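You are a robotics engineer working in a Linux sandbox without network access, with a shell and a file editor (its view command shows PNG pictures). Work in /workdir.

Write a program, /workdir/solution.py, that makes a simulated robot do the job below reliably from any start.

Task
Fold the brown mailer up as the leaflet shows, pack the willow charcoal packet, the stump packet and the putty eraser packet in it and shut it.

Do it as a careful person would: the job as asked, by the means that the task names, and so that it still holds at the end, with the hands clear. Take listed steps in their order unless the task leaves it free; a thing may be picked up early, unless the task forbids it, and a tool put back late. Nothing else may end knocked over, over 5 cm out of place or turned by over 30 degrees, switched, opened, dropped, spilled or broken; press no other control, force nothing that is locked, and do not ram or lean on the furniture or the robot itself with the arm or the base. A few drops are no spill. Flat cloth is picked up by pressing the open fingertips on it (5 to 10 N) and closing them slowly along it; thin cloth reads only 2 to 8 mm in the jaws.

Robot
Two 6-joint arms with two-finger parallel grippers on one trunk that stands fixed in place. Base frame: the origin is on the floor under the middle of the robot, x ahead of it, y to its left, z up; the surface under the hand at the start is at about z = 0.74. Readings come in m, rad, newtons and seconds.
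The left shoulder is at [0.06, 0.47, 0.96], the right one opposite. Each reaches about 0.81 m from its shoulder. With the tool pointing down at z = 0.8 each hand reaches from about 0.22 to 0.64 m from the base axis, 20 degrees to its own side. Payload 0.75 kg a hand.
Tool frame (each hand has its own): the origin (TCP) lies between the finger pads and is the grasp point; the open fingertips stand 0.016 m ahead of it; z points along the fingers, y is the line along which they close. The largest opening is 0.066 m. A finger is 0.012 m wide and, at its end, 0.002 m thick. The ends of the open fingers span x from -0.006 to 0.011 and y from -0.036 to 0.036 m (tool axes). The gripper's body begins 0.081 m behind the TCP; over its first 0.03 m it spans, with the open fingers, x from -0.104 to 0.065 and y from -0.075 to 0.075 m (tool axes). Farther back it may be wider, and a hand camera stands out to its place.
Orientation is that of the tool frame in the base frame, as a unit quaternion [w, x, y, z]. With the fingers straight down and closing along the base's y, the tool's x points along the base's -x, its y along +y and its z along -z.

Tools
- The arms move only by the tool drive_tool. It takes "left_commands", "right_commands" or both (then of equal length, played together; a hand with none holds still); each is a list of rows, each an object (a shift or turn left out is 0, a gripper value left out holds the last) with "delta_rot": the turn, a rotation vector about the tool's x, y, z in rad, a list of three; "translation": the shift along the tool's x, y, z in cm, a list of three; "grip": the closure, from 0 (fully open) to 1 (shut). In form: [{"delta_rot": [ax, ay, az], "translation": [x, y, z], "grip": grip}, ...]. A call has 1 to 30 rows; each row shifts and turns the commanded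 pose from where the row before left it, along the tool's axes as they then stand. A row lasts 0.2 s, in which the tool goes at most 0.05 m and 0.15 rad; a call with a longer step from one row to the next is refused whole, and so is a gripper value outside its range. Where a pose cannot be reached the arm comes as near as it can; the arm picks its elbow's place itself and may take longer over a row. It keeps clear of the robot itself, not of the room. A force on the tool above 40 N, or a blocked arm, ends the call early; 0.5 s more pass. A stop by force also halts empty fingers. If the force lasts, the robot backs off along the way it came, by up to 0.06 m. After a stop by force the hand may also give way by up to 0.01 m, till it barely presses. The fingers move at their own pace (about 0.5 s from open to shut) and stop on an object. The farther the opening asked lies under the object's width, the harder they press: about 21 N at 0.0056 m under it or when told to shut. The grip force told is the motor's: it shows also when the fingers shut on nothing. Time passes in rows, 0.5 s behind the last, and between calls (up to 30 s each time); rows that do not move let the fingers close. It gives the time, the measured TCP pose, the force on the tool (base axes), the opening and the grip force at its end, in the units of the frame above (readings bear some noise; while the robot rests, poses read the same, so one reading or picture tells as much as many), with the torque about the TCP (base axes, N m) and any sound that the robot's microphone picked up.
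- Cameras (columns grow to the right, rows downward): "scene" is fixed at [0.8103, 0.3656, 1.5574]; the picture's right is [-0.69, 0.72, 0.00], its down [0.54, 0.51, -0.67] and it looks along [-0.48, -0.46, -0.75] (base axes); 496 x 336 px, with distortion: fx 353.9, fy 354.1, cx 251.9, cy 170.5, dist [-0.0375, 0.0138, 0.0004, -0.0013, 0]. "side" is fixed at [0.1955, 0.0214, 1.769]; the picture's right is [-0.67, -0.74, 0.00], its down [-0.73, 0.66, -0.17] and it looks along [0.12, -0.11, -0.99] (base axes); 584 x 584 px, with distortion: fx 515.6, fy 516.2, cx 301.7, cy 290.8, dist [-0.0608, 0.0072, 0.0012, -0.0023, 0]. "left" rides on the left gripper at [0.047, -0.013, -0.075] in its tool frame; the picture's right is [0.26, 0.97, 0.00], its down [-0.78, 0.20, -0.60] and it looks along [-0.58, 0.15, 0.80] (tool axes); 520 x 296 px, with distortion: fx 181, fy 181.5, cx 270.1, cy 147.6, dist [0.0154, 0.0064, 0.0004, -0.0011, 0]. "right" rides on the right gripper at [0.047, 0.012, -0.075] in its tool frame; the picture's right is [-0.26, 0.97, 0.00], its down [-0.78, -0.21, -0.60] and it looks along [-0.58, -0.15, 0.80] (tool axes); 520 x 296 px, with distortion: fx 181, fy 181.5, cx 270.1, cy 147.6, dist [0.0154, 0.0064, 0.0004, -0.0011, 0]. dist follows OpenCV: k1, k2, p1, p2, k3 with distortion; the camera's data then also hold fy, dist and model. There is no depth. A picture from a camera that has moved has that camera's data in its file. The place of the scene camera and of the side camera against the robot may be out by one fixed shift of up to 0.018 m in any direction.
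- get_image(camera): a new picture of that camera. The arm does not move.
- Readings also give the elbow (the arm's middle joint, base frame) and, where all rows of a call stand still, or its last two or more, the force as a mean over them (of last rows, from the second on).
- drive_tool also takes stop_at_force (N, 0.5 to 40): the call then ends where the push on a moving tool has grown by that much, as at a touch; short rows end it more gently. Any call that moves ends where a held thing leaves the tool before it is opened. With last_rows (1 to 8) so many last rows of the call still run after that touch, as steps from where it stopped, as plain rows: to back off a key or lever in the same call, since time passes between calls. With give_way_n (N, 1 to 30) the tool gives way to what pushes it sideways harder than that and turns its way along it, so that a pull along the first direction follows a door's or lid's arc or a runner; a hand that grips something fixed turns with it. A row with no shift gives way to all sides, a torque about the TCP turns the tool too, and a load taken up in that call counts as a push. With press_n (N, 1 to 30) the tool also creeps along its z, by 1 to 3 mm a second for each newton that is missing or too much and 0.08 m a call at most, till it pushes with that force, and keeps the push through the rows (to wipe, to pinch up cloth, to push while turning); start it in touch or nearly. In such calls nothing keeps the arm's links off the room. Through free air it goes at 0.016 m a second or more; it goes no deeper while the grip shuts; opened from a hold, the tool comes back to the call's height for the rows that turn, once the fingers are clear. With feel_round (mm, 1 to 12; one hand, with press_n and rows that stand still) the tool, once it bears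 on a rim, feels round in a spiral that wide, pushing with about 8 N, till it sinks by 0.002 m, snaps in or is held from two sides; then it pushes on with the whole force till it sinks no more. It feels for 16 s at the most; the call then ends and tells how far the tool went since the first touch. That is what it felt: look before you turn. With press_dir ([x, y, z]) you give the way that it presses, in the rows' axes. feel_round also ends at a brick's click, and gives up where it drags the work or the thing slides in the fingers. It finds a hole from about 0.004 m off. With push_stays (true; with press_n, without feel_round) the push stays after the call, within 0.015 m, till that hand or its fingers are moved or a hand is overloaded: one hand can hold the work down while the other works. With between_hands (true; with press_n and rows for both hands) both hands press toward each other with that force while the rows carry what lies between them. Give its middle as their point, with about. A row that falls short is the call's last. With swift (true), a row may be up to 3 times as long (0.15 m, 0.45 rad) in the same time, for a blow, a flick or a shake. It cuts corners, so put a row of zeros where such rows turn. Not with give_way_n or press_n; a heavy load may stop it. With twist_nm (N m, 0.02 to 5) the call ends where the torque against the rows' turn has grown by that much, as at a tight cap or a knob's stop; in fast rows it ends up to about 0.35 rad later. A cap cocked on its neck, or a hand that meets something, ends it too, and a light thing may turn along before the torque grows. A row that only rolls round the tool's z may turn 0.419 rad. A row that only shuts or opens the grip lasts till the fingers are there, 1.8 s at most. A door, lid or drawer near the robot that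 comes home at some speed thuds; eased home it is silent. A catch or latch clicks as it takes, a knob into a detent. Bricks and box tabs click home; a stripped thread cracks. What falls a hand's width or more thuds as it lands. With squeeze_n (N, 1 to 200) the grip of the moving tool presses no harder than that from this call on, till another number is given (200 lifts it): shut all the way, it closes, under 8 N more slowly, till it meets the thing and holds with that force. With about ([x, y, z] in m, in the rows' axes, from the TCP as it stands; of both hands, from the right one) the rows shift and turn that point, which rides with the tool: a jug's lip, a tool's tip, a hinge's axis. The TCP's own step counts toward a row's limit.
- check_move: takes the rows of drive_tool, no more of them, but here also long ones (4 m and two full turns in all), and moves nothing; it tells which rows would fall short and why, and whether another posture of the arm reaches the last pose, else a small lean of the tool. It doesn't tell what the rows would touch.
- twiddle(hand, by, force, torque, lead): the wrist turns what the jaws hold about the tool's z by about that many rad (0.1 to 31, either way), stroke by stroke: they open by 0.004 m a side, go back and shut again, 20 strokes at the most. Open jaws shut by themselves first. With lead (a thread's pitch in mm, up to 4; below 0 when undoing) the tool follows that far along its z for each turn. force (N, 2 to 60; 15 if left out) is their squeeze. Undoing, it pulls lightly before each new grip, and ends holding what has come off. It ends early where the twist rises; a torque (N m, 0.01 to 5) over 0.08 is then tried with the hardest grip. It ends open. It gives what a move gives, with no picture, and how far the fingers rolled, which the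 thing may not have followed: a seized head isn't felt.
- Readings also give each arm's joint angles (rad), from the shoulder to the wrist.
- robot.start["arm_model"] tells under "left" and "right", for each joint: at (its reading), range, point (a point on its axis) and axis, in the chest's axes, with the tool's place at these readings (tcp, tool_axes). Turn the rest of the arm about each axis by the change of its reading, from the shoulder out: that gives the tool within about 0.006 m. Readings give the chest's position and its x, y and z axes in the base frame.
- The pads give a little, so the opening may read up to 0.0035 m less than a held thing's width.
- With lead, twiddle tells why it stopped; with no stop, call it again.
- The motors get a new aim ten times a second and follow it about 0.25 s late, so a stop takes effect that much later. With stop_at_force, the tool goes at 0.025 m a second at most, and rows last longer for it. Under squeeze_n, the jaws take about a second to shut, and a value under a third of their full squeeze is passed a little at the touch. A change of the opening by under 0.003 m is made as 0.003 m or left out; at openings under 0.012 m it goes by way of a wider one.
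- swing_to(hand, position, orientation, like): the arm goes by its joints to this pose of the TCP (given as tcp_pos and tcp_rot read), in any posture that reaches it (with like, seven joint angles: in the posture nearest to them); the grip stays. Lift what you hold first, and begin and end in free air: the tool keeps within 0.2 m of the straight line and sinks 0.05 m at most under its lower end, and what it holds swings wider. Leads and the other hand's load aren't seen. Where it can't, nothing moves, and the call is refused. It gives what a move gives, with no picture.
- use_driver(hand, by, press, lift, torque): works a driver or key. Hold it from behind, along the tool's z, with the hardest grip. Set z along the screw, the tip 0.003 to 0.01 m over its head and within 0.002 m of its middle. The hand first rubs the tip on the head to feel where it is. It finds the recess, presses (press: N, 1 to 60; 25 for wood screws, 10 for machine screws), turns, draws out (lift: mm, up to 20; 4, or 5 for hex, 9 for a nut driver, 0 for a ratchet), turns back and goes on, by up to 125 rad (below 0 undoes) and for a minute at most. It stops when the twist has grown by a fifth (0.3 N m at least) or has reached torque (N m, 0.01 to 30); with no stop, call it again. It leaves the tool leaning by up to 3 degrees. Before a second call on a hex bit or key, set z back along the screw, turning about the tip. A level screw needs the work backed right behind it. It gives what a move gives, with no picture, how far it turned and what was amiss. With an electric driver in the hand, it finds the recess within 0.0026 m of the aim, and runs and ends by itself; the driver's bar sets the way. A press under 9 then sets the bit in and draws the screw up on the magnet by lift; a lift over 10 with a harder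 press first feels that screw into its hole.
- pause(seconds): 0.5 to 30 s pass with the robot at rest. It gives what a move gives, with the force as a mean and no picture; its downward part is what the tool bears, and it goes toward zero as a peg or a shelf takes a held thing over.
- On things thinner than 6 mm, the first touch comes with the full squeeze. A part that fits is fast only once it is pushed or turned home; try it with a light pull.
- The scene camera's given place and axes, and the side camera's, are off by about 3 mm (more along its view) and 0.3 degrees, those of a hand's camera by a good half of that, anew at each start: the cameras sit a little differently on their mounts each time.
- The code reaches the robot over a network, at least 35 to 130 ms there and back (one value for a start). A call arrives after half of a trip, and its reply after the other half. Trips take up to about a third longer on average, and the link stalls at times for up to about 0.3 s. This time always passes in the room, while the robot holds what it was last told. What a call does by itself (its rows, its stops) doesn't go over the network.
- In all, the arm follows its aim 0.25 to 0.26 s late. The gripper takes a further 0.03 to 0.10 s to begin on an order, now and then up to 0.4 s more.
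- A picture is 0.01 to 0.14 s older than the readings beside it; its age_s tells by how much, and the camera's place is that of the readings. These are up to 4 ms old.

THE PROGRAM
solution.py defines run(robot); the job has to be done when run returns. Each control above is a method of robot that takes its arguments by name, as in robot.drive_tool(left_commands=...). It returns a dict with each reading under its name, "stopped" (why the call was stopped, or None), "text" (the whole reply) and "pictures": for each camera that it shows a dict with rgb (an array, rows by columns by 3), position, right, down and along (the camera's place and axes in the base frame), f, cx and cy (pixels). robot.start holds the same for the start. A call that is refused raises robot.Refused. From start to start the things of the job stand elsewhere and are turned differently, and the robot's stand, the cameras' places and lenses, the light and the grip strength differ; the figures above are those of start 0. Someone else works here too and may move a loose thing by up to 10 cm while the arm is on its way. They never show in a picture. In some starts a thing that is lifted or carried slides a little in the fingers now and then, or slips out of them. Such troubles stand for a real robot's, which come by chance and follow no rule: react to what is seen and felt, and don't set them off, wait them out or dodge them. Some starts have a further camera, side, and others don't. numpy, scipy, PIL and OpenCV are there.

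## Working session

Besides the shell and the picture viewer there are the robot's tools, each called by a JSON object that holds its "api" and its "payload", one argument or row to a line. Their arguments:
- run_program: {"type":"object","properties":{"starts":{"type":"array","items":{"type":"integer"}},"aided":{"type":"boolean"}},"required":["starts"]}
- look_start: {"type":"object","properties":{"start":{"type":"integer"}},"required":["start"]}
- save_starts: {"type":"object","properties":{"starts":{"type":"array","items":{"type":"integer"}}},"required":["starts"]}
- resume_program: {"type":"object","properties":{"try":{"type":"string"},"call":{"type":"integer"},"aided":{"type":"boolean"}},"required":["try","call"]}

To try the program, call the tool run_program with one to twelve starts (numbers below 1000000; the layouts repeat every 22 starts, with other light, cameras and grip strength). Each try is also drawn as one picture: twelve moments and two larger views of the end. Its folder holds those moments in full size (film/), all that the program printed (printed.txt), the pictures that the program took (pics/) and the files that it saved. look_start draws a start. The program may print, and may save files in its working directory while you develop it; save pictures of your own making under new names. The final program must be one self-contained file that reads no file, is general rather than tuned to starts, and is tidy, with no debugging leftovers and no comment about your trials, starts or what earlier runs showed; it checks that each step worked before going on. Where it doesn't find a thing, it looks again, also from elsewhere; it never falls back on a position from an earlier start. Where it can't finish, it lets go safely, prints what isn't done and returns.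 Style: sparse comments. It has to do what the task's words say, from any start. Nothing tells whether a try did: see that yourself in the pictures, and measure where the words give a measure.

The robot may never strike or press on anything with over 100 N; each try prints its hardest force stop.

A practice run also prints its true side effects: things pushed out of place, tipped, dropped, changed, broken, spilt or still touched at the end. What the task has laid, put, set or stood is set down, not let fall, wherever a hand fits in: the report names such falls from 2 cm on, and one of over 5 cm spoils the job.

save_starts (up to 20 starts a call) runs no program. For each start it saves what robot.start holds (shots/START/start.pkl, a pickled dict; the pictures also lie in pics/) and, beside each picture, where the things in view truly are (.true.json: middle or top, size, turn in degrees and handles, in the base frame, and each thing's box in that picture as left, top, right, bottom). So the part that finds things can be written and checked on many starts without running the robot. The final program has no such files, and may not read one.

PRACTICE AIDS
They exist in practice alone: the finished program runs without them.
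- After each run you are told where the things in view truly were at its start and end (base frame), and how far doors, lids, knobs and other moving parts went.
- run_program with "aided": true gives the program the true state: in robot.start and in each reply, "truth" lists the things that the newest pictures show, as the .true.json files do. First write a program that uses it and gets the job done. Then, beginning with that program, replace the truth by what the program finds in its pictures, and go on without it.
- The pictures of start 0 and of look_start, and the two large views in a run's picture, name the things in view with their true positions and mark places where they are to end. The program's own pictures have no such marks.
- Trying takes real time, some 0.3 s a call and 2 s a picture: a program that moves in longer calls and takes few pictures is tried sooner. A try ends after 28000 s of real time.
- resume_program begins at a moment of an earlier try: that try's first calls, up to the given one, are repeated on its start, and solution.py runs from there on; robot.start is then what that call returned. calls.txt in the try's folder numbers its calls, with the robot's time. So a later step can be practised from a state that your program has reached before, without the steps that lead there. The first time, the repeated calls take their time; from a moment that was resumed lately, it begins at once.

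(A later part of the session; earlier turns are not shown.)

```bash
cd /workdir; cat src/steps.py
```

```text
from model import *

# How each hand is held for a step: azimuth, tilt and roll as for the left side of the blank;
# for "roll" the roll, skew and place along the wall; for a hold the tilt and roll.
ATTITUDE = {
    "left": {"front ear": (-90, 45, 90), "back ear": (-75, 55, 90), "side": (-90, 42, -90), "roll": (90, 13, 0),
             "front": (40, 180), "lid": (65, 180), "tuck": (70, 180), "wing": (30, 0)},
    "right": {"front ear": (-100, 35, 60), "back ear": (-75, 55, 90), "side": (-90, 42, -90), "roll": (90, 15, 1),
              "front": (42, 0), "back": (70, 0), "lid": (70, 180), "wing": (32, 0)},
}
HOLDS = {"front": (-98, 37, 40), "back": (95.5, 70, 85), "lid": (172, 50, 100), "tuck": (254, 40, 60), "wing": (165, 111, 45)}
# Place (u, v), skew and roll of the grip on an ear, with its wall flat and with its wall raised.
LOW_GRIP = {"back": (80, 113, 25, -90), "front": (78, 113, 10, -90)}
HIGH_GRIP = {"back": (87, 108, 39, 90), "front": (87, 108, 42, -90)}
CREASING = 30


def latched(side):
    angles = {"outer": 90, "top": 94, "inner": 85, "front ear": 89, "back ear": 89}
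    return {"front": 90, "back": 90, **{f"{side} {panel}": angle for panel, angle in angles.items()}}


class Steps:
    """The moves that fold and pack the mailer, each from where the model has it."""

    fixed, watcher = frozenset(), None

    def note(self, *a, **k): pass
    tips = tab = tuck = note

    def expect(self, angles):
        self.box = self.box.folded(angles)

    def rise(self, arm, height=120, back=0):
        p, R = arm.aim()
        p = p - R[:, 2] * back
        arm.move((p, R), (np.r_[p[:2], max(p[2], TABLE + height)], R))

    def lift(self, holder, height):
        p, R = holder.aim()
        holder.move((p + UP * (height - holder.raised), R), step=6)
        holder.raised = height

    def clasp(self, arm, panel, layers=1):
        if not CARD * layers - 2.1 < arm.width < 10:
            raise Trouble(f"the {arm.name} hand did not get hold of the {panel}")
        arm.holds, arm.raised = panel, 0

    def drag(self, shift):
        """Slides the flat blank with both fingertips on its base."""
        arm, box = self.left, self.box
        p, R = box.at(-20, 40), box.lean(0, 0)
        depth = 3 * arm.softness(p)
        self.travel(arm, (p + UP * 70, R), OPEN)
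        arm.move((p + UP * 12, R))
        arm.anchor()
        arm.move((p - UP * depth, R), step=3)
        arm.move((p - UP * depth + shift, R), step=10)
        self.box = box.moved(box.place + 0.7 * shift)
        self.rise(arm)

    def pinch_ear(self, wall, tilt=2.4):
        """Starts the fold of a left ear that lies flat: one fingertip at its edge, the other on top, just past its crease."""
        arm, box = self.left, self.box
        R, inward = box.lean(-90, tilt, -90), -box.axes[:, 1]
        p = box.at(76 if wall == "back" else -76, 107.5)
        depth = 2.6 * arm.softness(p)
        self.travel(arm, (p + UP * 50, R), 58)
        arm.pressing = True
        arm.move((p + UP * 25, R), (p + UP * 8, R), step=9)
        arm.anchor()
        arm.move((p + UP * 0.3, R), step=3)
        p[2] = arm.now()[0][2] - depth
        arm.move((p, R), step=3)
        arm.jaws(0, squeeze=7, rows=1)
        self.tips("squeezed")
        width, tip = arm.width, np.r_[arm.now()[0][:2], p[2] + 1] + toward(R, inward) * arm.width / 2

        def turned(a, lift=0):
            R = box.lean(-90, -a, -90)
            return tip + UP * lift - toward(R, inward) * width / 2, R

        top = max(a for a in range(25, 56, 5) if a == 25 or arm.solve(*turned(a))[1] > 3)
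        arm.play([turned(a) for a in (*np.arange(1 - tilt, 4), 6, *range(10, top + 1, 5))])
        self.tips("turned")
        arm.pressing = False
        arm.play([turned(top, depth + 1), turned(top - 2, depth + 6)], [0, OPEN])
        arm.move(turned(top - 8, depth + 16), turned(15, 50), turned(10, 85), step=15)
        self.expect({f"left {wall} ear": spring_back(top + 6)})

    def on_ear(self, wall, angle, ear_angle, u, v, skew, roll):
        R, t = self.box.folded({wall: angle, f"left {wall} ear": ear_angle}).frame(f"left {wall} ear")
        g = 1 if wall == "back" else -1
        return R @ [g * u, v, 0] + t, R @ lean(-90 - g * skew, 90, roll)

    def take_ear(self, wall, angle=45, grip=None):
        """Takes the wall's left ear by its faces, which brings it to angle."""
        arm, ear = self.left, f"left {wall} ear"
        p, R = self.on_ear(wall, self.box.angles[wall], angle, *(grip or LOW_GRIP[wall]))
        astride = p + toward(R, UP) * 36 * sin(self.box.angles[ear] - angle)
        astride[2] = max(astride[2], TABLE + 10.5)
        self.travel(arm, (astride - R[:, 2] * 60 + UP * 15, R), 22)
        arm.move((astride - R[:, 2] * 42, R))
        arm.anchor()
        arm.move((astride, R), step=8)
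        self.tips("astride")
        arm.jaws(0, rows=1)
        arm.move((p, R), step=3)
        self.clasp(arm, ear)
        self.expect({ear: angle})
        self.note("ear held")

    def drop_ear(self):
        arm = self.left
        arm.jaws(30, rows=1)
        ear, arm.holds, (p, R) = arm.holds, None, arm.aim()
        p = p - toward(R, UP) * 5
        arm.move((p - R[:, 2] * 40, R), (p - R[:, 2] * 60 + self.box.axes[:, 1] * 50 + UP * 30, R))
        self.expect({ear: 25})

    def raise_wall(self, wall):
        """Turns the wall part of the way up by the ear that the left hand holds."""
        top = 84 if wall == "back" else 46
        way = np.r_[np.linspace(0, top, 13)[1:], np.linspace(top, spring_back(top), 7)[1:]]
        self.left.move(*[self.on_ear(wall, a, 45, *LOW_GRIP[wall]) for a in way], step=15)
        self.expect({wall: spring_back(top - 6)})
        self.drop_ear()

    def fold_wall(self, wall, dwell=0):
        """Lays the wall right over by its left ear, so that it springs back to upright."""
        arm, ear, grip = self.left, f"left {wall} ear", HIGH_GRIP[wall]

        def bent(a):
            return np.interp(a, [0, 30, 60, 100, 155], [50, 40, 30, 0, -30])

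        def grasp(a):
            p, R = self.on_ear(wall, a, bent(a), *grip)
            return p - UP * np.interp(a, [30, 90], [0, 1.5]), R

        start = self.box.angles[wall]
        self.take_ear(wall, bent(start), grip)
        arm.move(*[grasp(a) for a in np.linspace(start, 152, 24)[1:]], step=15)
        arm.wait(dwell)
        self.note("over")
        arm.move(*[grasp(a) for a in np.linspace(152, 90, 11)[1:]], step=15)
        arm.jaws(30, rows=1)
        arm.holds, (p, R) = None, arm.aim()
        arm.move((p - R[:, 2] * 40, R), (p - R[:, 2] * 60 + self.box.axes[:, 1] * 76, R))
        self.expect({wall: 86 if dwell else 73, ear: 3, f"right {wall} ear": -6})

    def hold(self, arm, panel):
        """Takes a panel by its faces: the front wall from above, any other from the side."""
        box, kind = self.box.folded({"front": 92}) if "front" in self.fixed else self.box, panel.split()[-1]
        (tilt, roll), (u, v, depth), (R, t) = ATTITUDE[arm.name][kind], HOLDS[kind], box.frame(panel)
        p, R = R @ [u, v * arm.side, 0] + t, R @ ry(np.sign(u) * np.pi / 2) @ lean(-90 * arm.side, tilt, roll * arm.side)
        self.travel(arm, (p - R[:, 2] * (depth + 20) + UP * 50, R), 44)
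        arm.move((p - R[:, 2] * depth, R))
        arm.anchor()
        arm.move((p, R), step=15)
        arm.jaws(0, rows=4)
        self.clasp(arm, panel)
        self.watcher = None

    def let_go(self, arm):
        arm.jaws(36)
        (p, R), depth = arm.aim(), HOLDS[arm.holds.split()[-1]][2]
        arm.holds = None
        arm.move((p - R[:, 2] * depth, R), (p - R[:, 2] * (depth + 20) + UP * 50, R))

    def carry(self, arm, angle=None, place=None):
        """Slides the box over the table, or turns the held panel, with the arm that holds it."""
        box, panel, (p, R), way = self.box, arm.holds, arm.aim(), []
        p, arm.raised = p - UP * arm.raised, 0
        R0, t0 = box.frame(panel)
        new = np.r_[box.place if place is None else place, box.angles[panel] if angle is None else angle]
        for *place, angle in np.linspace(np.r_[box.place, box.angles[panel]], new, 9)[1:]:
            self.box = box.moved(place).folded({panel: angle})
            R1, t1 = self.box.frame(panel)
            way.append((R1 @ R0.T @ (p - t0) + t1, R1 @ R0.T @ R))
        arm.move(*way, step=10)

    def sweep_ear(self, arm, wall, dwell=CREASING):
        box, s = self.box, arm.side
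        panel, g = f"{arm.name} {wall} ear", 1 if wall == "back" else -1
        R = box.lean(*ATTITUDE[arm.name][wall + " ear"], side=s)

        def push(a):
            return box.folded({panel: a}).on(panel, g * np.interp(a, [50, 95], [80, 66]), s * 122, -4), R

        p = push(-25)[0]
        away, clear = box.axes @ [0, s * 70, 45], box.axes @ [0, s * 100, 85]
        self.travel(arm, (p + clear, R), 0)
        arm.move((p + away, R), (p + away / 4, R))
        arm.anchor()
        arm.move((p, R), *[push(a) for a in range(-12, 154, 11)], step=8)
        arm.settle(3, 1)
        arm.wait(dwell)
        self.note("ear")
        p = push(125)[0]
        arm.move(push(139), (p, R), (p + UP * 60, R), step=7)
        arm.move((p + clear + UP * 25, R))
        self.expect({panel: 86})

    def raise_side(self, arm):
        """The other hand lifts the box, so that a finger gets under the side's free edge and can turn it up."""
        box, s = self.box, arm.side
        inward, R = box.axes @ [0, -s, 0], box.lean(*ATTITUDE[arm.name]["side"], side=s)

        def hook(a, ahead=2.0):
            m = box.folded({arm.name + " outer": a})
            tip = m.on(arm.name + " inner", -25, s * 220, -1.4) + R[:, 2] * 22
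            if a + box.angles[arm.name + " top"] + box.angles[arm.name + " inner"] > 48:
                tip = m.on(arm.name + " inner", -25, s * 198, -1.4)
            return tip + inward * ahead + toward(R, inward) * 22 + UP * max(0, TABLE + 7 - tip[2]), R

        p = hook(0, -34)[0]
        self.travel(arm, (p + UP * 110, R), 44)
        self.lift(arm.other, 26)
        arm.move((p + UP * 14, R))
        arm.anchor()
        arm.move((p, R), step=5)
        self.tips("before", arm)
        arm.move(hook(0), hook(10), step=6)
        self.lift(arm.other, 0)
        arm.move(*[hook(a) for a in np.linspace(12, 96, 22)], step=10)
        self.note("side up")
        arm.move(*[hook(a) for a in range(88, 39, -8)], step=15)
        self.rise(arm, back=50)
        self.expect({arm.name + " outer": 42})

    def roll_side(self, arm):
        """One finger pushes the inner wall over and down, the other comes down outside, and the jaws close."""
        box, s = self.box, arm.side
        inward = box.axes @ [0, -s, 0]
        roll, skew, u = ATTITUDE[arm.name]["roll"]
        R = box.lean(-90, 0, roll, skew, side=s)

        def inner(p, opening=48):
            return p - toward(R, inward) * opening / 2, R

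        def behind(a):
            return box.folded({arm.name + " outer": a}).on(arm.name + " inner", u, s * 200, -10)

        def outer(a, tilt=40, opening=64):
            R = box.lean(-90, tilt, roll, skew, side=s)
            return box.folded({arm.name + " outer": a}).on(arm.name + " outer", u, s * 138, -5) + toward(R, inward) * opening / 2, R

        start, rolled = box.angles[arm.name + " outer"], box.angles[arm.name + " top"] + box.angles[arm.name + " inner"]
        if rolled < 60:
            p = inner(behind(start) - inward * 34)[0]
            self.travel(arm, (p + UP * 70, R), 48)
            arm.move((p, R))
            arm.anchor()
            arm.move(*[inner(behind(a)) for a in np.linspace(start, 84, 8)], step=10)
            arm.move(*[inner(box.at(u, s * (85 + 39 * cos(a)), 65 + 37 * sin(a))) for a in range(100, 181, 10)], step=6)
        else:
            p, tilted = outer(start - 25)
            self.travel(arm, (p + UP * 70, tilted), 64)
            arm.move((p, tilted))
            arm.anchor()
            arm.move(*[outer(a) for a in np.linspace(start - 25, 90, 7)], step=8)
            gaps = np.linspace(64, 48, 9)[1:]
            arm.play([outer(90, 2.5 * (w - 48), w) for w in gaps], gaps)
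        arm.move(inner(box.at(u, s * 46, 20)), inner(box.at(u, s * 46, 9)), step=6)
        self.tab("down", arm)
        arm.settle(3.5, 1)
        self.tab("down", arm)
        gaps = np.arange(44, 15, -4)
        arm.play([inner(box.at(u, s * (92 - w), 9), w) for w in gaps], gaps, squeeze_n=15)
        p = box.at(u, s * 85.5, 9)
        arm.move((p, R), step=1, opening=0)
        arm.jaws(0, squeeze=21)
        self.tab("shut", arm)
        arm.jaws(0, squeeze=6, rows=1)
        arm.move(*[(p, box.lean(-90, -tilt, roll, skew, side=s)) for tilt in (3, 6, 9, 9)])
        self.tab("tilted", arm)
        arm.jaws(24, rows=1)
        self.tab("open", arm)
        self.expect(latched(arm.name))
        strip = box.at(u, s * 84.5, 66)
        arm.move((p - R[:, 2] * 40, R), (strip + UP * 26, R))
        arm.move((strip + UP * 10, R), step=5, opening=5)
        arm.anchor()
        arm.pressing = True
        arm.move((strip - UP * (4.5 + 1.3 * arm.softness(p)), R), step=3)
        self.tab("pressed", arm)
        arm.pressing = False
        self.rise(arm, back=70)

    def bend_lid(self):
        """Bends the lid back, to make room for the hand."""
        arm, box = self.right, self.box
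        R = box.lean(30, 40)

        def push(a):
            return box.folded({"lid": a}).on("lid", 190, -48, 3), R

        p = push(20)[0]
        self.travel(arm, (p - R[:, 2] * 70, R), 0)
        arm.move((p, R))
        arm.anchor()
        arm.move(*[push(a) for a in range(10, -86, -5)], step=12)
        self.note("lid back")
        arm.move(*[push(a) for a in range(-75, -14, 10)], (p - R[:, 2] * 70, R), step=15)
        self.expect({"lid": -40})

    def pick(self, p, R, width):
        arm = self.right
        arm.anchor()
        arm.move((p, R), step=6)
        arm.settle(3, 1)
        arm.jaws(0, squeeze=8, rows=1)
        if abs(arm.width - width) > 5:
            raise Trouble("the packet is not in the jaws as it should be")

    def set_down(self, p, R):
        arm = self.right
        over = np.r_[p[:2], TABLE + 100]
        arm.move((over, R), (over - UP * 15, R))
        arm.anchor()
        arm.move((p + UP * 10, R), (p, R), step=6)
        arm.settle(2)
        self.tips("down", arm)
        arm.jaws(arm.width + 8, rows=2)
        arm.load = arm.load[:0]
        arm.move((over + UP * 20, R), step=12)

    def put(self, level, tilt):
        arm, box = self.right, self.box
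        R = box.lean(90, tilt, 180)
        self.travel(arm, (box.at(-15, -170, 115), R))
        self.set_down(box.at(-3, 5, level + 7), R)
        arm.move((box.at(-15, -150, 135), R))

    def bend(self, arm, panel, angle):
        """Creases the tuck or a wing by its faces, while the other hand holds the lid."""
        self.hold(arm, panel)
        self.carry(arm, angle)
        self.tuck("over")
        self.carry(arm, spring_back(angle))
        self.let_go(arm)

    def fold_wing(self, arm, keep=False):
        """One finger sweeps the wing round while the other passes behind the lid; with keep, the jaws then hold both."""
        box, s = self.box, arm.side
        panel, (tilt, roll), F = arm.name + " wing", ATTITUDE[arm.name]["lid"], box.frame("lid")[0]
        R, forward = F @ ry(np.pi / 2) @ lean(-90 * s, tilt, roll * s), F[:, 2]

        def push(a):
            give = 10 * cos(min(a, 110)) * forward - 9 * s * sin(a) * F[:, 1]
            return box.folded({panel: a}).on(panel, 172, s * 117, -3) + give - forward * 30, R

        p = push(0)[0] - forward * 25
        self.travel(arm, (p - R[:, 2] * 60 + UP * 50, R), 60)
        arm.move((p - R[:, 2] * 40, R), (p, R))
        arm.anchor()
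        arm.move(*[push(a) for a in range(0, 131, 10)], step=8)
        self.tuck("wing 130")
        if keep:
            gaps = np.arange(56, 7, -4)
            heights = np.minimum(gaps - 2, (gaps + 8) * 30 / 68)
            arm.play([(box.on("lid", 172, s * (77 - np.sqrt(36 ** 2 - n ** 2)), n - w / 2), R) for w, n in zip(gaps, heights)], gaps)
            arm.jaws(0, rows=2)
            self.clasp(arm, "lid", layers=2)
            self.expect({panel: 172})
        else:
            arm.move(push(143), step=8)
            arm.wait(30)
            self.note("wing")
            p = push(90)[0] + F[:, 1] * s * 40
            arm.move(push(125), push(110), (p, R), (p - R[:, 2] * 40 + UP * 50, R), step=12)
            self.expect({panel: 90})

    def fold_tuck(self):
        """One finger sweeps the tuck over and down, the other comes down behind the lid."""
        arm, box = self.left, self.box
        R, back = box.lean(-90, 0), box.axes[:, 0]

        def push(a):
            return box.folded({"tuck": a}).on("tuck", 257, 25, 4) + back * 30, R

        p = box.on("tuck", 257, 25, -30) + back * 30
        self.travel(arm, (p + UP * 70, R), 60)
        arm.move((p, R))
        arm.anchor()
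        arm.move(*[push(a) for a in np.linspace(box.angles["tuck"], 125, 8)], step=8)
        self.expect({"tuck": 125})
        gaps, p = np.arange(56, 39, -4), arm.aim()[0]
        arm.play([(p - back * (60 - w) / 2, R) for w in gaps], gaps)
        arm.holds, arm.raised = "lid", 0
        self.tuck("caged")

    def shut_lid(self):
        """Lowers the lid between the jaws till the tuck is inside the front wall, then presses it home."""
        arm = self.left
        self.carry(arm, 56)
        self.tuck("tuck in")
        box, back = self.box, self.box.axes[:, 0]

        def press(a, w):
            R = box.lean(-90, 0, 0, np.interp(a, [60, 88], [29, -10]))
            return box.folded({"lid": a}).on("lid", 173, 25, -1.4) - toward(R, back) * w / 2, R

        arm.pressing = True
        angles = np.arange(60, 99, 2)
        gaps = np.interp(angles, [70, 80], [40, 56])
        arm.play([press(a, w) for a, w in zip(angles, gaps)], gaps)
        self.tuck("pressed")
        arm.pressing, arm.holds = False, None
        self.rise(arm, 170)
        self.expect({"lid": 90, "tuck": 90, "right wing": 100})

    def press_lid(self):
        arm, box = self.left, self.box
        R = box.lean(-90, 15)
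        way = [(box.folded({"lid": a}).on("lid", 190, 20, -1.4), R) for a in np.arange(box.angles["lid"] - 20, 99, 3)]
        self.travel(arm, (way[0][0] + UP * 50, R), 0)
        arm.move(way[0])
        arm.anchor()
        arm.play(way)
        self.rise(arm, 170)
        self.expect({"lid": 90})
```

```bash
cd /workdir; cat src/job.py
```

```text
from see import *
from plan import *

# Azimuth from the way out from the shoulder, tilt, roll and distance of the pictures for calibration.
SURVEY = ((0, 0, 0, 360), (-35, 25, 70, 290), (0, 40, 150, 280), (50, 30, 0, 270), (35, 25, -70, 290), (0, 15, -140, 260), (-50, 35, 0, 270))
# Where the mailer is best worked on, if there is room.
FLAT, SIDES, PACKING = (372, 225, -7), {"left": (385, 148, 0), "right": (375, 115, 0)}, (370, 90, -5)
# Places to look at when something is searched for.
SEARCH = ((430, -240), (420, -60), (420, -420), (300, -200), (540, -200), (400, 120), (400, 300))
RIGHT_EARS = ("right back ear", "right front ear")
BOARD = (140, 260, 18)
PACKETS = {"willow charcoal": ("black", (115, 40, 16)), "stump": ("yellow", (105, 36, 16)), "putty eraser": ("blue", (50, 40, 16))}


class Seeing(Steps):
    """Gets the hands about, and keeps the model of the scene true to the pictures."""

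    def __init__(self, robot):
        self.left, self.right = Arm(robot, "left"), Arm(robot, "right")
        self.left.other, self.right.other = self.right, self.left
        self.room, self.box, self.seen, self.packed = Room(), Mailer(375, 150, 0), None, {}

    def report(self, *_): pass

    def clearance(self, arm):
        """A function that tells how near the arm comes to anything at each of some joint positions."""
        others, girth = arm.other.cloud(arm.other.q_aim, arm.other.opening)
        things, forearm = cKDTree(np.vstack([self.box.surface(10), others[girth == 0]])), cKDTree(others[girth > 0])

        def gaps(joints, opening):
            points, girth = arm.cloud(joints, opening)
            near = [tree.query(points, distance_upper_bound=120)[0] for tree in (things, forearm)]
            return (np.min([near[0], near[1] - 40, self.room.gap(points), points[..., 2] - TABLE], 0) - girth).min(-1)

        return gaps

    def travel(self, arm, pose, opening=None):
        """Through free air to pose, by the shortest of a few ways that keeps clear of everything."""
        gaps, (p0, R0), (p1, R1), routes = self.clearance(arm), arm.aim(), pose, []
        upright = [(np.array([330, 300 * arm.side, 1000]), lean(-40 * arm.side, 15))]
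        for via in ([], upright):
            for up, out, back in ((0, 0, 0), (50, 0, 0), (0, 0, 50), (30, 60, 0), (110, 0, 0), (90, 120, 0)):
                shift = [0, out * arm.side, up]
                ends = [[(p + shift - R[:, 2] * back, R)] for p, R in ((p0, R0), (p1, R1))]
                ends = [end if up + back and arm.solve(*end[0])[1] > 0 else [] for end in ends]
                joints = arm.arc(ends[0] + via + ends[1] + [pose])
                cost = (np.maximum(28 - gaps(joints, max(arm.opening, opening or 0)), 0) ** 2).sum()
                routes.append((cost + 4 * len(joints), joints))
                if cost < 4:
                    break
            if cost < 4:
                break
        arm.drive(min(routes, key=lambda route: route[0])[1], opening)

    def park(self, arm):
        self.travel(arm, (np.array([260.0, 560.0 * arm.side, 980.0]), lean(20 * arm.side, 10)), OPEN)

    def snap(self, arm):
        self.seen = View(arm, arm.call("get_image", camera=arm.name)["pictures"][arm.name])
        return self.seen

    def view(self, arm, target, azimuth=None, tilt=0, roll=0, distance=300):
        """A picture of target from about that direction and distance."""
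        gaps, changes = self.clearance(arm), grid(np.arange(-60, 61, 15), [-10, 0, 10, 20, 30], [0, 40, 80])
        azimuth = self.outward(arm, target) if azimuth is None else azimuth
        for turned, tilted, farther in changes[np.argsort(length(changes * [1, 1.5, 0.5]), kind="stable")]:
            R = lean(azimuth + turned, tilt + tilted, roll)
            p = target - R @ ([43, -12 * arm.side, -91] + (distance + farther) * np.array([-0.27, 0.08 * arm.side, 0.96]))
            q, slack = arm.solve(p, R)
            if slack > 3 and gaps(q, OPEN) > 30:
                self.travel(arm, (p, R), OPEN)
                break
        return self.snap(arm)

    def outward(self, arm, target):
        return np.degrees(np.arctan2(*(target - arm.shoulder)[1::-1]))

    def calibrate(self):
        """Finds the flat blank, and by pictures of it from all round where the hands truly are."""
        outlines = []
        for arm, attitudes in ((self.left, SURVEY[:-1]), (self.right, SURVEY), (self.left, SURVEY[-1:])):
            self.park(arm.other)
            for azimuth, tilt, roll, distance in attitudes:
                target = self.box.at(40, 0)
                view = self.view(arm, target, self.outward(arm, target) + azimuth * arm.side, tilt, roll * arm.side, distance)
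                box = find_box([view], self.box, *((56, 12) if outlines else (182, 54)))
                box, outline = fit([view], box, {}, place=(0.01, 0.01, 0.01), nudge=(30, 6), reaches=(16, 12, 8, 5, 3, 2.5))
                self.report("survey", box.agreement)
                if box.agreement > 0.5:
                    outlines += outline
                    self.box, error = calibrate((self.left, self.right), outlines, self.box if len(outlines) > 1 else box)
        if len(outlines) < 11 or box.agreement <= 0.5 or error > 0.8:
            raise Trouble("the pictures of the flat mailer do not agree")
        self.room.measure(self.box)

    def look(self, arm, *loose):
        """Finds the mailer anew, from more sides if need be; the loose creases may be at any angle."""
        views, best, expected = [], None, self.box.place
        for azimuth, tilt, distance, reach in ((-60, 25, 300, 28), (-105, 15, 340, 126), (-15, 10, 380, 210)):
            centre = self.box.at(15, 20 * arm.side, 35)
            target = (centre + np.mean([self.box.middle(name) for name in loose] or [centre], axis=0)) / 2
            views.append(self.view(arm, target, self.box.yaw + azimuth * arm.side, tilt, 0, distance))
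            box = locate(views[-2:], self.box, loose, self.fixed, reach)
            self.report("located", len(views), box.agreement, *[box.doubt[name] for name in loose])
            if box.agreement > 0.4 and (best is None or box.agreement > best.agreement - 0.1):
                best, self.box = box, self.box.moved(box.place)
                if box.agreement > 0.55 and all(box.doubt[name] < 2.5 for name in loose[:2]):
                    break
        if best is None:
            raise Trouble("the mailer does not look as it should")
        self.box, self.watcher = best, arm
        if arm.other.holds and length((best.place - expected) * [1, 1, 2]) > 35:
            raise Trouble("the mailer is not held as it should be")

    def spot_board(self, view):
        wood = view.likeness("wood") * (view.heights(self.box) < 0)
        place, quality = find_block(view, wood, BOARD, 0, ((self.room.near, self.room.far), (-600, 200)))
        self.report("board", place, quality)
        if quality > 0.5:
            self.room.board = place
        return place, quality

    def find_board(self):
        for x, y in SEARCH:
            place, quality = self.spot_board(self.view(self.right, np.array([x, y, TABLE]), distance=400))
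            if 0.2 < quality < 0.8:
                quality = self.spot_board(self.view(self.right, np.r_[place[:2], TABLE], distance=380))[1]
            if quality > 0.5:
                return
        raise Trouble("the board with the packets is not to be seen")

    def levels(self, place):
        """The heights at which a packet may lie at that place."""
        p = np.r_[place[:2], TABLE]
        if (abs(self.box.local(p)[:2]) < (50, 82)).all():
            return [CARD + 16 * layer for layer in range(len(self.packed) + 1)]
        beyond = (abs((p[:2] - self.room.board[:2]) @ rz(np.radians(self.room.board[2]))[:2, :2]) - np.divide(BOARD[:2], 2)).max()
        return [BOARD[2]] * int(beyond < 12) + [0] * int(beyond > -12)

    def spot(self, view, name, near=None):
        """The packet's place and level in this view, or None."""
        (colour, size), heights = PACKETS[name], view.heights(self.box)
        spans = ((self.room.near, self.room.far + 30), (-620, 420)) if near is None else near[:2, None] + [-50, 50]
        likeness, found = view.likeness(colour), []
        for level in {*self.levels(self.box.place), 0, BOARD[2]} if near is None else self.levels(near):
            place, quality = find_block(view, likeness * (heights < level + size[2]), size, level, spans)
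            if level in self.levels(place) and quality > 0.45:
                found.append((quality, place, level))
        self.report("spot", name, *[x for one in found for x in one])
        return max(found, key=lambda one: one[0])[1:] if found else None

    def find_packet(self, name):
        for x, y in (self.room.board[:2], self.box.place[:2], *SEARCH):
            view = self.view(self.right, np.array([x, y, TABLE + 20]), distance=340)
            self.spot_board(view)
            found = self.spot(view, name)
            if found:
                return found
        raise Trouble(f"the {name} packet is not to be seen")


class Job(Seeing):
    doing, setbacks, source = "starting", 0, None

    def room_for(self, *script):
        return Rehearsal(self, script).margins(self.box.place[None])[0]

    def shift(self, home, *script, avoid=None):
        """Slides the held box to where there is room for the steps of script; tells whether it moved."""
        place, margin = Rehearsal(self, script).best_place(self.box.place, home, avoid)
        self.report("station", place, margin)
        moving = length(place - self.box.place) > 0
        if moving:
            self.carry(self.left if self.left.holds else self.right, place=place)
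        return moving

    def station(self, home, *script, avoid=None):
        """As shift, and leaves the box's place freshly seen by the free hand."""
        holder = self.left if self.left.holds else self.right
        for _ in range(3):
            if not self.shift(home, *script, avoid=avoid) and self.watcher is holder.other:
                return
            self.lift(holder, -2)
            self.look(holder.other)
            if self.room_for(*script) > 4:
                return

    def grip(self, arm, panel, home):
        """Has arm hold the panel; where it has no room for that, the other hand first slides the box."""
        if arm.holds:
            return
        if self.room_for((Steps.hold, arm, panel)) < min(5, self.room_for((Steps.hold, arm.other, "front"))):
            self.hold(arm.other, "front")
            self.shift(home, (Steps.hold, arm, panel))
            self.let_go(arm.other)
            self.look(arm.other)
        self.hold(arm, panel)

    def free_hands(self):
        """Lets go and backs out, from wherever a step broke off."""
        self.expect({name: min(angle, 103) for name, angle in self.box.angles.items()})
        for arm in sorted((self.left, self.right), key=lambda arm: arm.holds is not None):
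            arm.pressing, arm.holds = False, None
            arm.sync()
            with suppress(Trouble):
                if len(arm.load) and arm.width > 20:
                    self.rise(arm, 115)
                    self.travel(arm, (self.source[0] + UP * 90, self.source[1]))
                    self.set_down(*self.source)
            arm.load = arm.load[:0]
            for height in (0, 170):
                with suppress(Trouble):
                    if arm.now()[0][2] < TABLE + 230:
                        arm.jaws(min(max(arm.opening, arm.width + 12, 30), OPEN))
                        self.rise(arm, height, 35)
                arm.sync()

    def achieve(self, what, action, inspect=None, done=None):
        """Repeats action till inspect has shown it to be done; without these two, till it ends without trouble."""
        self.doing, self.setbacks, informed = what, 0, True
        for _ in range(7):
            try:
                if informed:
                    if done and done():
                        return
                    informed = False
                    action()
                    if not done:
                        return
                if inspect:
                    inspect()
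                informed = True
            except Trouble as trouble:
                print(f"{what}: {trouble}")
                self.setbacks += 1
                self.free_hands()
        if not (done and informed and done()):
            raise Trouble("it did not work in several tries")

    def crease(self, panel, least, arm, action, *loose):
        self.achieve(f"folding the {panel} panel", action, lambda: self.look(arm, panel, *loose), lambda: self.box.angles[panel] > least)

    def room_at_ear(self, wall):
        return self.room_for((Steps.pinch_ear, wall), (Steps.take_ear, wall), (Steps.drop_ear,))

    def start_ear(self, wall):
        ear = f"left {wall} ear"
        for tilt in (2.4, 2.0, 2.8, 2.4):
            if self.box.angles[ear] > (20 if self.setbacks else 12.5):
                break
            self.pinch_ear(wall, tilt)
            self.look(self.left, ear)
        self.take_ear(wall)

    def make_room(self):
        """Brings the flat blank nearer to where the left hand can get at its back ear."""
        if self.room_at_ear("front") > 4:
            self.start_ear("front")
            self.shift(FLAT, (Steps.drop_ear,), (Steps.pinch_ear, "back"), (Steps.take_ear, "back"))
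            self.drop_ear()
        else:
            self.drag(np.r_[(FLAT - self.box.place)[:2] / 2, 0])

    def start_wall(self, wall):
        self.start_ear(wall)
        then = [(Steps.pinch_ear, "front"), (Steps.take_ear, "front")] if wall == "back" else []
        self.shift(FLAT, (Steps.raise_wall, wall), (Steps.fold_wall, wall), *then)
        self.raise_wall(wall)

    def first_ear(self):
        L, R, home = self.left, self.right, SIDES["left"]
        self.grip(R, "front", home)
        self.station(home, (Steps.carry, R, 79), (Steps.sweep_ear, L, "front"), (Steps.carry, R, 89), (Steps.let_go, R), (Steps.hold, R, "back"))
        self.carry(R, 79)
        self.look(L)
        self.sweep_ear(L, "front")
        self.carry(R, 89)
        self.let_go(R)

    def at_side(self, arm, step, *arguments, then=()):
        """Does a step at the arm's side of the box, while the other hand holds it."""
        holder, home = arm.other, SIDES[arm.name]
        self.grip(holder, "back" if holder is self.right else "front", home)
        self.station(home, (step, arm, *arguments), *then)
        step(self, arm, *arguments)

    def start_side(self, arm):
        self.at_side(arm, Steps.raise_side)
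        if arm is self.left:
            self.carry(arm.other, 89)
        self.lift(arm.other, -2)

    def least(self, panels):
        return min(self.box.angles[panel] for panel in panels)

    def right_ear(self):
        self.at_side(self.right, Steps.sweep_ear, "back" if self.box.angles["right back ear"] <= 78 else "front")

    def start_right_side(self):
        """An ear that stands out would block the rising wall."""
        if self.least(RIGHT_EARS) <= 78:
            self.right_ear()
        else:
            self.start_side(self.right)

    def latch(self, arm):
        outer, top, inner = (f"{arm.name} {panel}" for panel in ("outer", "top", "inner"))
        clicks, tries = arm.clicks, []

        def action():
            tries.append(arm)
            self.at_side(arm, Steps.roll_side, then=[(Steps.let_go, arm.other)])
            if arm is self.left:
                self.let_go(arm.other)

        def inspect():
            self.look(arm, *(() if arm.clicks > clicks else (outer, inner)))

        def done():
            angles = self.box.angles
            return arm.clicks > clicks or len(tries) > 1 and angles[outer] > 82 and angles[top] + angles[inner] > 165

        self.achieve(f"rolling in the {arm.name} wall", action, inspect, done)
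        self.expect(latched(arm.name))
        self.fixed |= set(latched(arm.name))

    def open_lid(self):
        self.grip(self.left, "front", PACKING)
        self.station(PACKING, (Steps.bend_lid,))
        self.bend_lid()

    def lies_well(self, name, place, level):
        return (abs(self.box.local(cuboid(PACKETS[name][1], place, level))) < (46, 69, 58)).all()

    def choose_grasp(self, p, yaw, level, inside):
        """The hand's attitude for taking a packet at p, and its tilt in the box; moves the box to where both have room."""
        arm, options, plans = self.right, [], []
        for end, tilt, skew in grid((0, 180), (22, 28, 34)[:len(self.packed) + 1], (0, -10, 10)):
            R = lean(yaw + end, tilt, 180, skew)
            slack = min(arm.solve(p, R)[1], arm.solve(p + UP * 80, R)[1], 15)
            options.append((slack - abs(wrap(yaw + end - self.box.yaw - 90)) / 60 - tilt / 6 - abs(skew) / 2, slack, R, tilt))
        options.sort(key=lambda option: -option[0])
        if inside:
            return options[0][2:]
        for _, slack, R, tilt in options[:6]:
            way = np.vstack([arm.hand(OPEN) @ R.T + p + UP * height for height in range(0, 101, 20)])
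            margin = Rehearsal(self, [(Steps.put, level, tilt)]).best_place(self.box.place, PACKING, way)[1]
            plans.append((min(slack, margin), way, R, tilt))
            if plans[-1][0] > 8:
                break
        way, R, tilt = max(plans, key=lambda plan: plan[0])[1:]
        self.report("grasp", len(plans), tilt, max(plan[0] for plan in plans))
        self.station(PACKING, (Steps.put, level, tilt), avoid=way)
        return R, tilt

    def transfer(self, name):
        """Takes a packet from wherever it lies, by its long sides, and sets it on the others in the box."""
        arm, size, goal = self.right, PACKETS[name][1], CARD + 16 * len(self.packed)
        self.grip(self.left, "front", PACKING)
        place, level = self.find_packet(name)
        if self.lies_well(name, place, level):
            return
        p, inside = np.r_[place[:2], TABLE + level + 7], self.levels(place)[0] == CARD
        R, tilt = self.choose_grasp(p, place[2], goal, inside)
        self.travel(arm, (p + UP * 75, R), size[1] + (10 if inside else 22))
        for leeway in (25, 8):
            found = self.spot(self.snap(arm), name, place)
            turned = wrap(found[0][2] - place[2], 180) if found else 0
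            if not found or length(found[0][:2] - place[:2]) > leeway or abs(turned) > leeway:
                raise Trouble(f"the {name} packet is not where it was")
            place, level = found
            p, R = np.r_[place[:2], TABLE + level + 7], rz(np.radians(turned)) @ R
            arm.move((p + UP * 30, R))
        self.pick(p, R, size[1])
        arm.load, self.source = (cuboid(size, place, level) - p) @ R, (p, R)
        arm.move((p + UP * 20, R), (np.r_[p[:2], TABLE + 100], R), step=15)
        self.put(goal, tilt)

    def pack(self, name):
        def inspect():
            self.look(self.right)
            found = self.spot(self.seen, name, self.box.place)
            if not found:
                found = self.spot(self.view(self.right, self.box.at(0, 0, 20), self.box.yaw + 20), name, self.box.place)
            if found and self.lies_well(name, *found):
                self.packed[name] = found

        self.achieve(f"packing the {name} packet", lambda: self.transfer(name), inspect, lambda: name in self.packed)

    def ready_lid(self):
        L, R = self.left, self.right
        self.grip(L, "front", PACKING)
        self.station(SIDES["right"], (Steps.let_go, L), (Steps.hold, R, "lid"), (Steps.bend, L, "tuck", 138), (Steps.hold, L, "lid"),
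                     (Steps.let_go, R), (Steps.carry, L, 0), (Steps.bend, R, "right wing", 66), (Steps.fold_wing, R, True), (Steps.let_go, L),
                     (Steps.bend, L, "left wing", 66), (Steps.fold_wing, L), (Steps.carry, R, 28), (Steps.fold_tuck,), (Steps.let_go, R),
                     (Steps.shut_lid,))
        self.let_go(L)
        self.look(R, "lid")

    def start_tuck(self):
        if not self.right.holds:
            self.hold(self.right, "lid")
        self.look(self.left, "lid")
        self.bend(self.left, "tuck", 138)

    def wing(self, arm):
        panel = arm.name + " wing"
        self.carry(arm.other, 0)
        self.look(arm)
        if self.box.angles[panel] < 22:
            self.bend(arm, panel, 66)
        self.fold_wing(arm, keep=arm is self.right)

    def right_wing(self):
        """Ends with the right hand holding the lid and its folded wing together."""
        L, R = self.left, self.right
        self.hold(L, "lid" if self.box.angles["left wing"] < 20 else "tuck")
        if R.holds:
            self.let_go(R)
        L.holds = "lid"
        self.wing(R)
        self.let_go(L)

    def left_wing(self):
        if not self.right.holds:
            self.right_wing()
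        self.wing(self.left)

    def close(self):
        L, R = self.left, self.right
        if self.box.angles["lid"] > 62:
            return self.press_lid()
        if not R.holds:
            self.look(L, "lid", "tuck")
            self.right_wing()
        self.carry(R, 28)
        self.look(L, "lid", "tuck")
        self.fold_tuck()
        self.let_go(R)
        self.shut_lid()

    def walls(self):
        L = self.left
        self.achieve("making room", self.make_room, lambda: self.look(L, "left front ear"),
                     lambda: self.room_at_ear("back") > np.clip(self.room_at_ear("front"), 4, 8))
        for wall, upright, dwell in (("back", 62, 0), ("front", 81, 25)):
            self.crease(wall, 11, L, partial(self.start_wall, wall), f"left {wall} ear")
            self.crease(wall, upright, L, partial(self.fold_wall, wall, dwell), f"left {wall} ear")

    def left_side(self):
        L = self.left
        self.crease("left front ear", 80, L, self.first_ear)
        self.crease("left back ear", 62, L, partial(self.at_side, L, Steps.sweep_ear, "back", 12))
        self.crease("left outer", 25, L, partial(self.start_side, L), "left inner")
        self.latch(L)

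    def right_side(self):
        R = self.right
        self.achieve("finding the board", self.find_board)
        self.crease("right back ear", 78, R, self.right_ear)
        self.achieve("folding the right ears", self.right_ear, lambda: self.look(R, *RIGHT_EARS), lambda: self.least(RIGHT_EARS) > 78)
        self.crease("right outer", 25, R, self.start_right_side, "right inner", *RIGHT_EARS)
        self.latch(R)

    def packets(self):
        self.achieve("bending the lid back", self.open_lid, lambda: self.look(self.right, "lid"), lambda: self.box.angles["lid"] < -25)
        for name in PACKETS:
            self.pack(name)

    def lid(self):
        L, R = self.left, self.right
        self.achieve("making room for the lid", self.ready_lid, lambda: self.look(R, "lid"))
        self.crease("tuck", 35, L, self.start_tuck, "lid")
        self.achieve("folding the right wing", self.right_wing, lambda: R.holds or self.look(R, "lid", "right wing"),
                     lambda: self.box.angles["right wing"] > 78)
        self.crease("left wing", 76, L, self.left_wing, "lid")
        self.crease("lid", 84, L, self.close)

    def begin(self):
        self.achieve("finding the mailer", self.calibrate)
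        self.achieve("finding the board", self.find_board)


def run(robot):
    job = Job(robot)
    try:
        for part in (job.begin, job.walls, job.left_side, job.right_side, job.packets, job.lid):
            part()
        print("The mailer is folded, packed and shut.")
    except Exception as error:
        print(f"Not done: {job.doing}, and all that comes after it ({error}).")
        job.free_hands()
    for arm in (job.left, job.right):
        with suppress(Trouble):
            job.park(arm)
```

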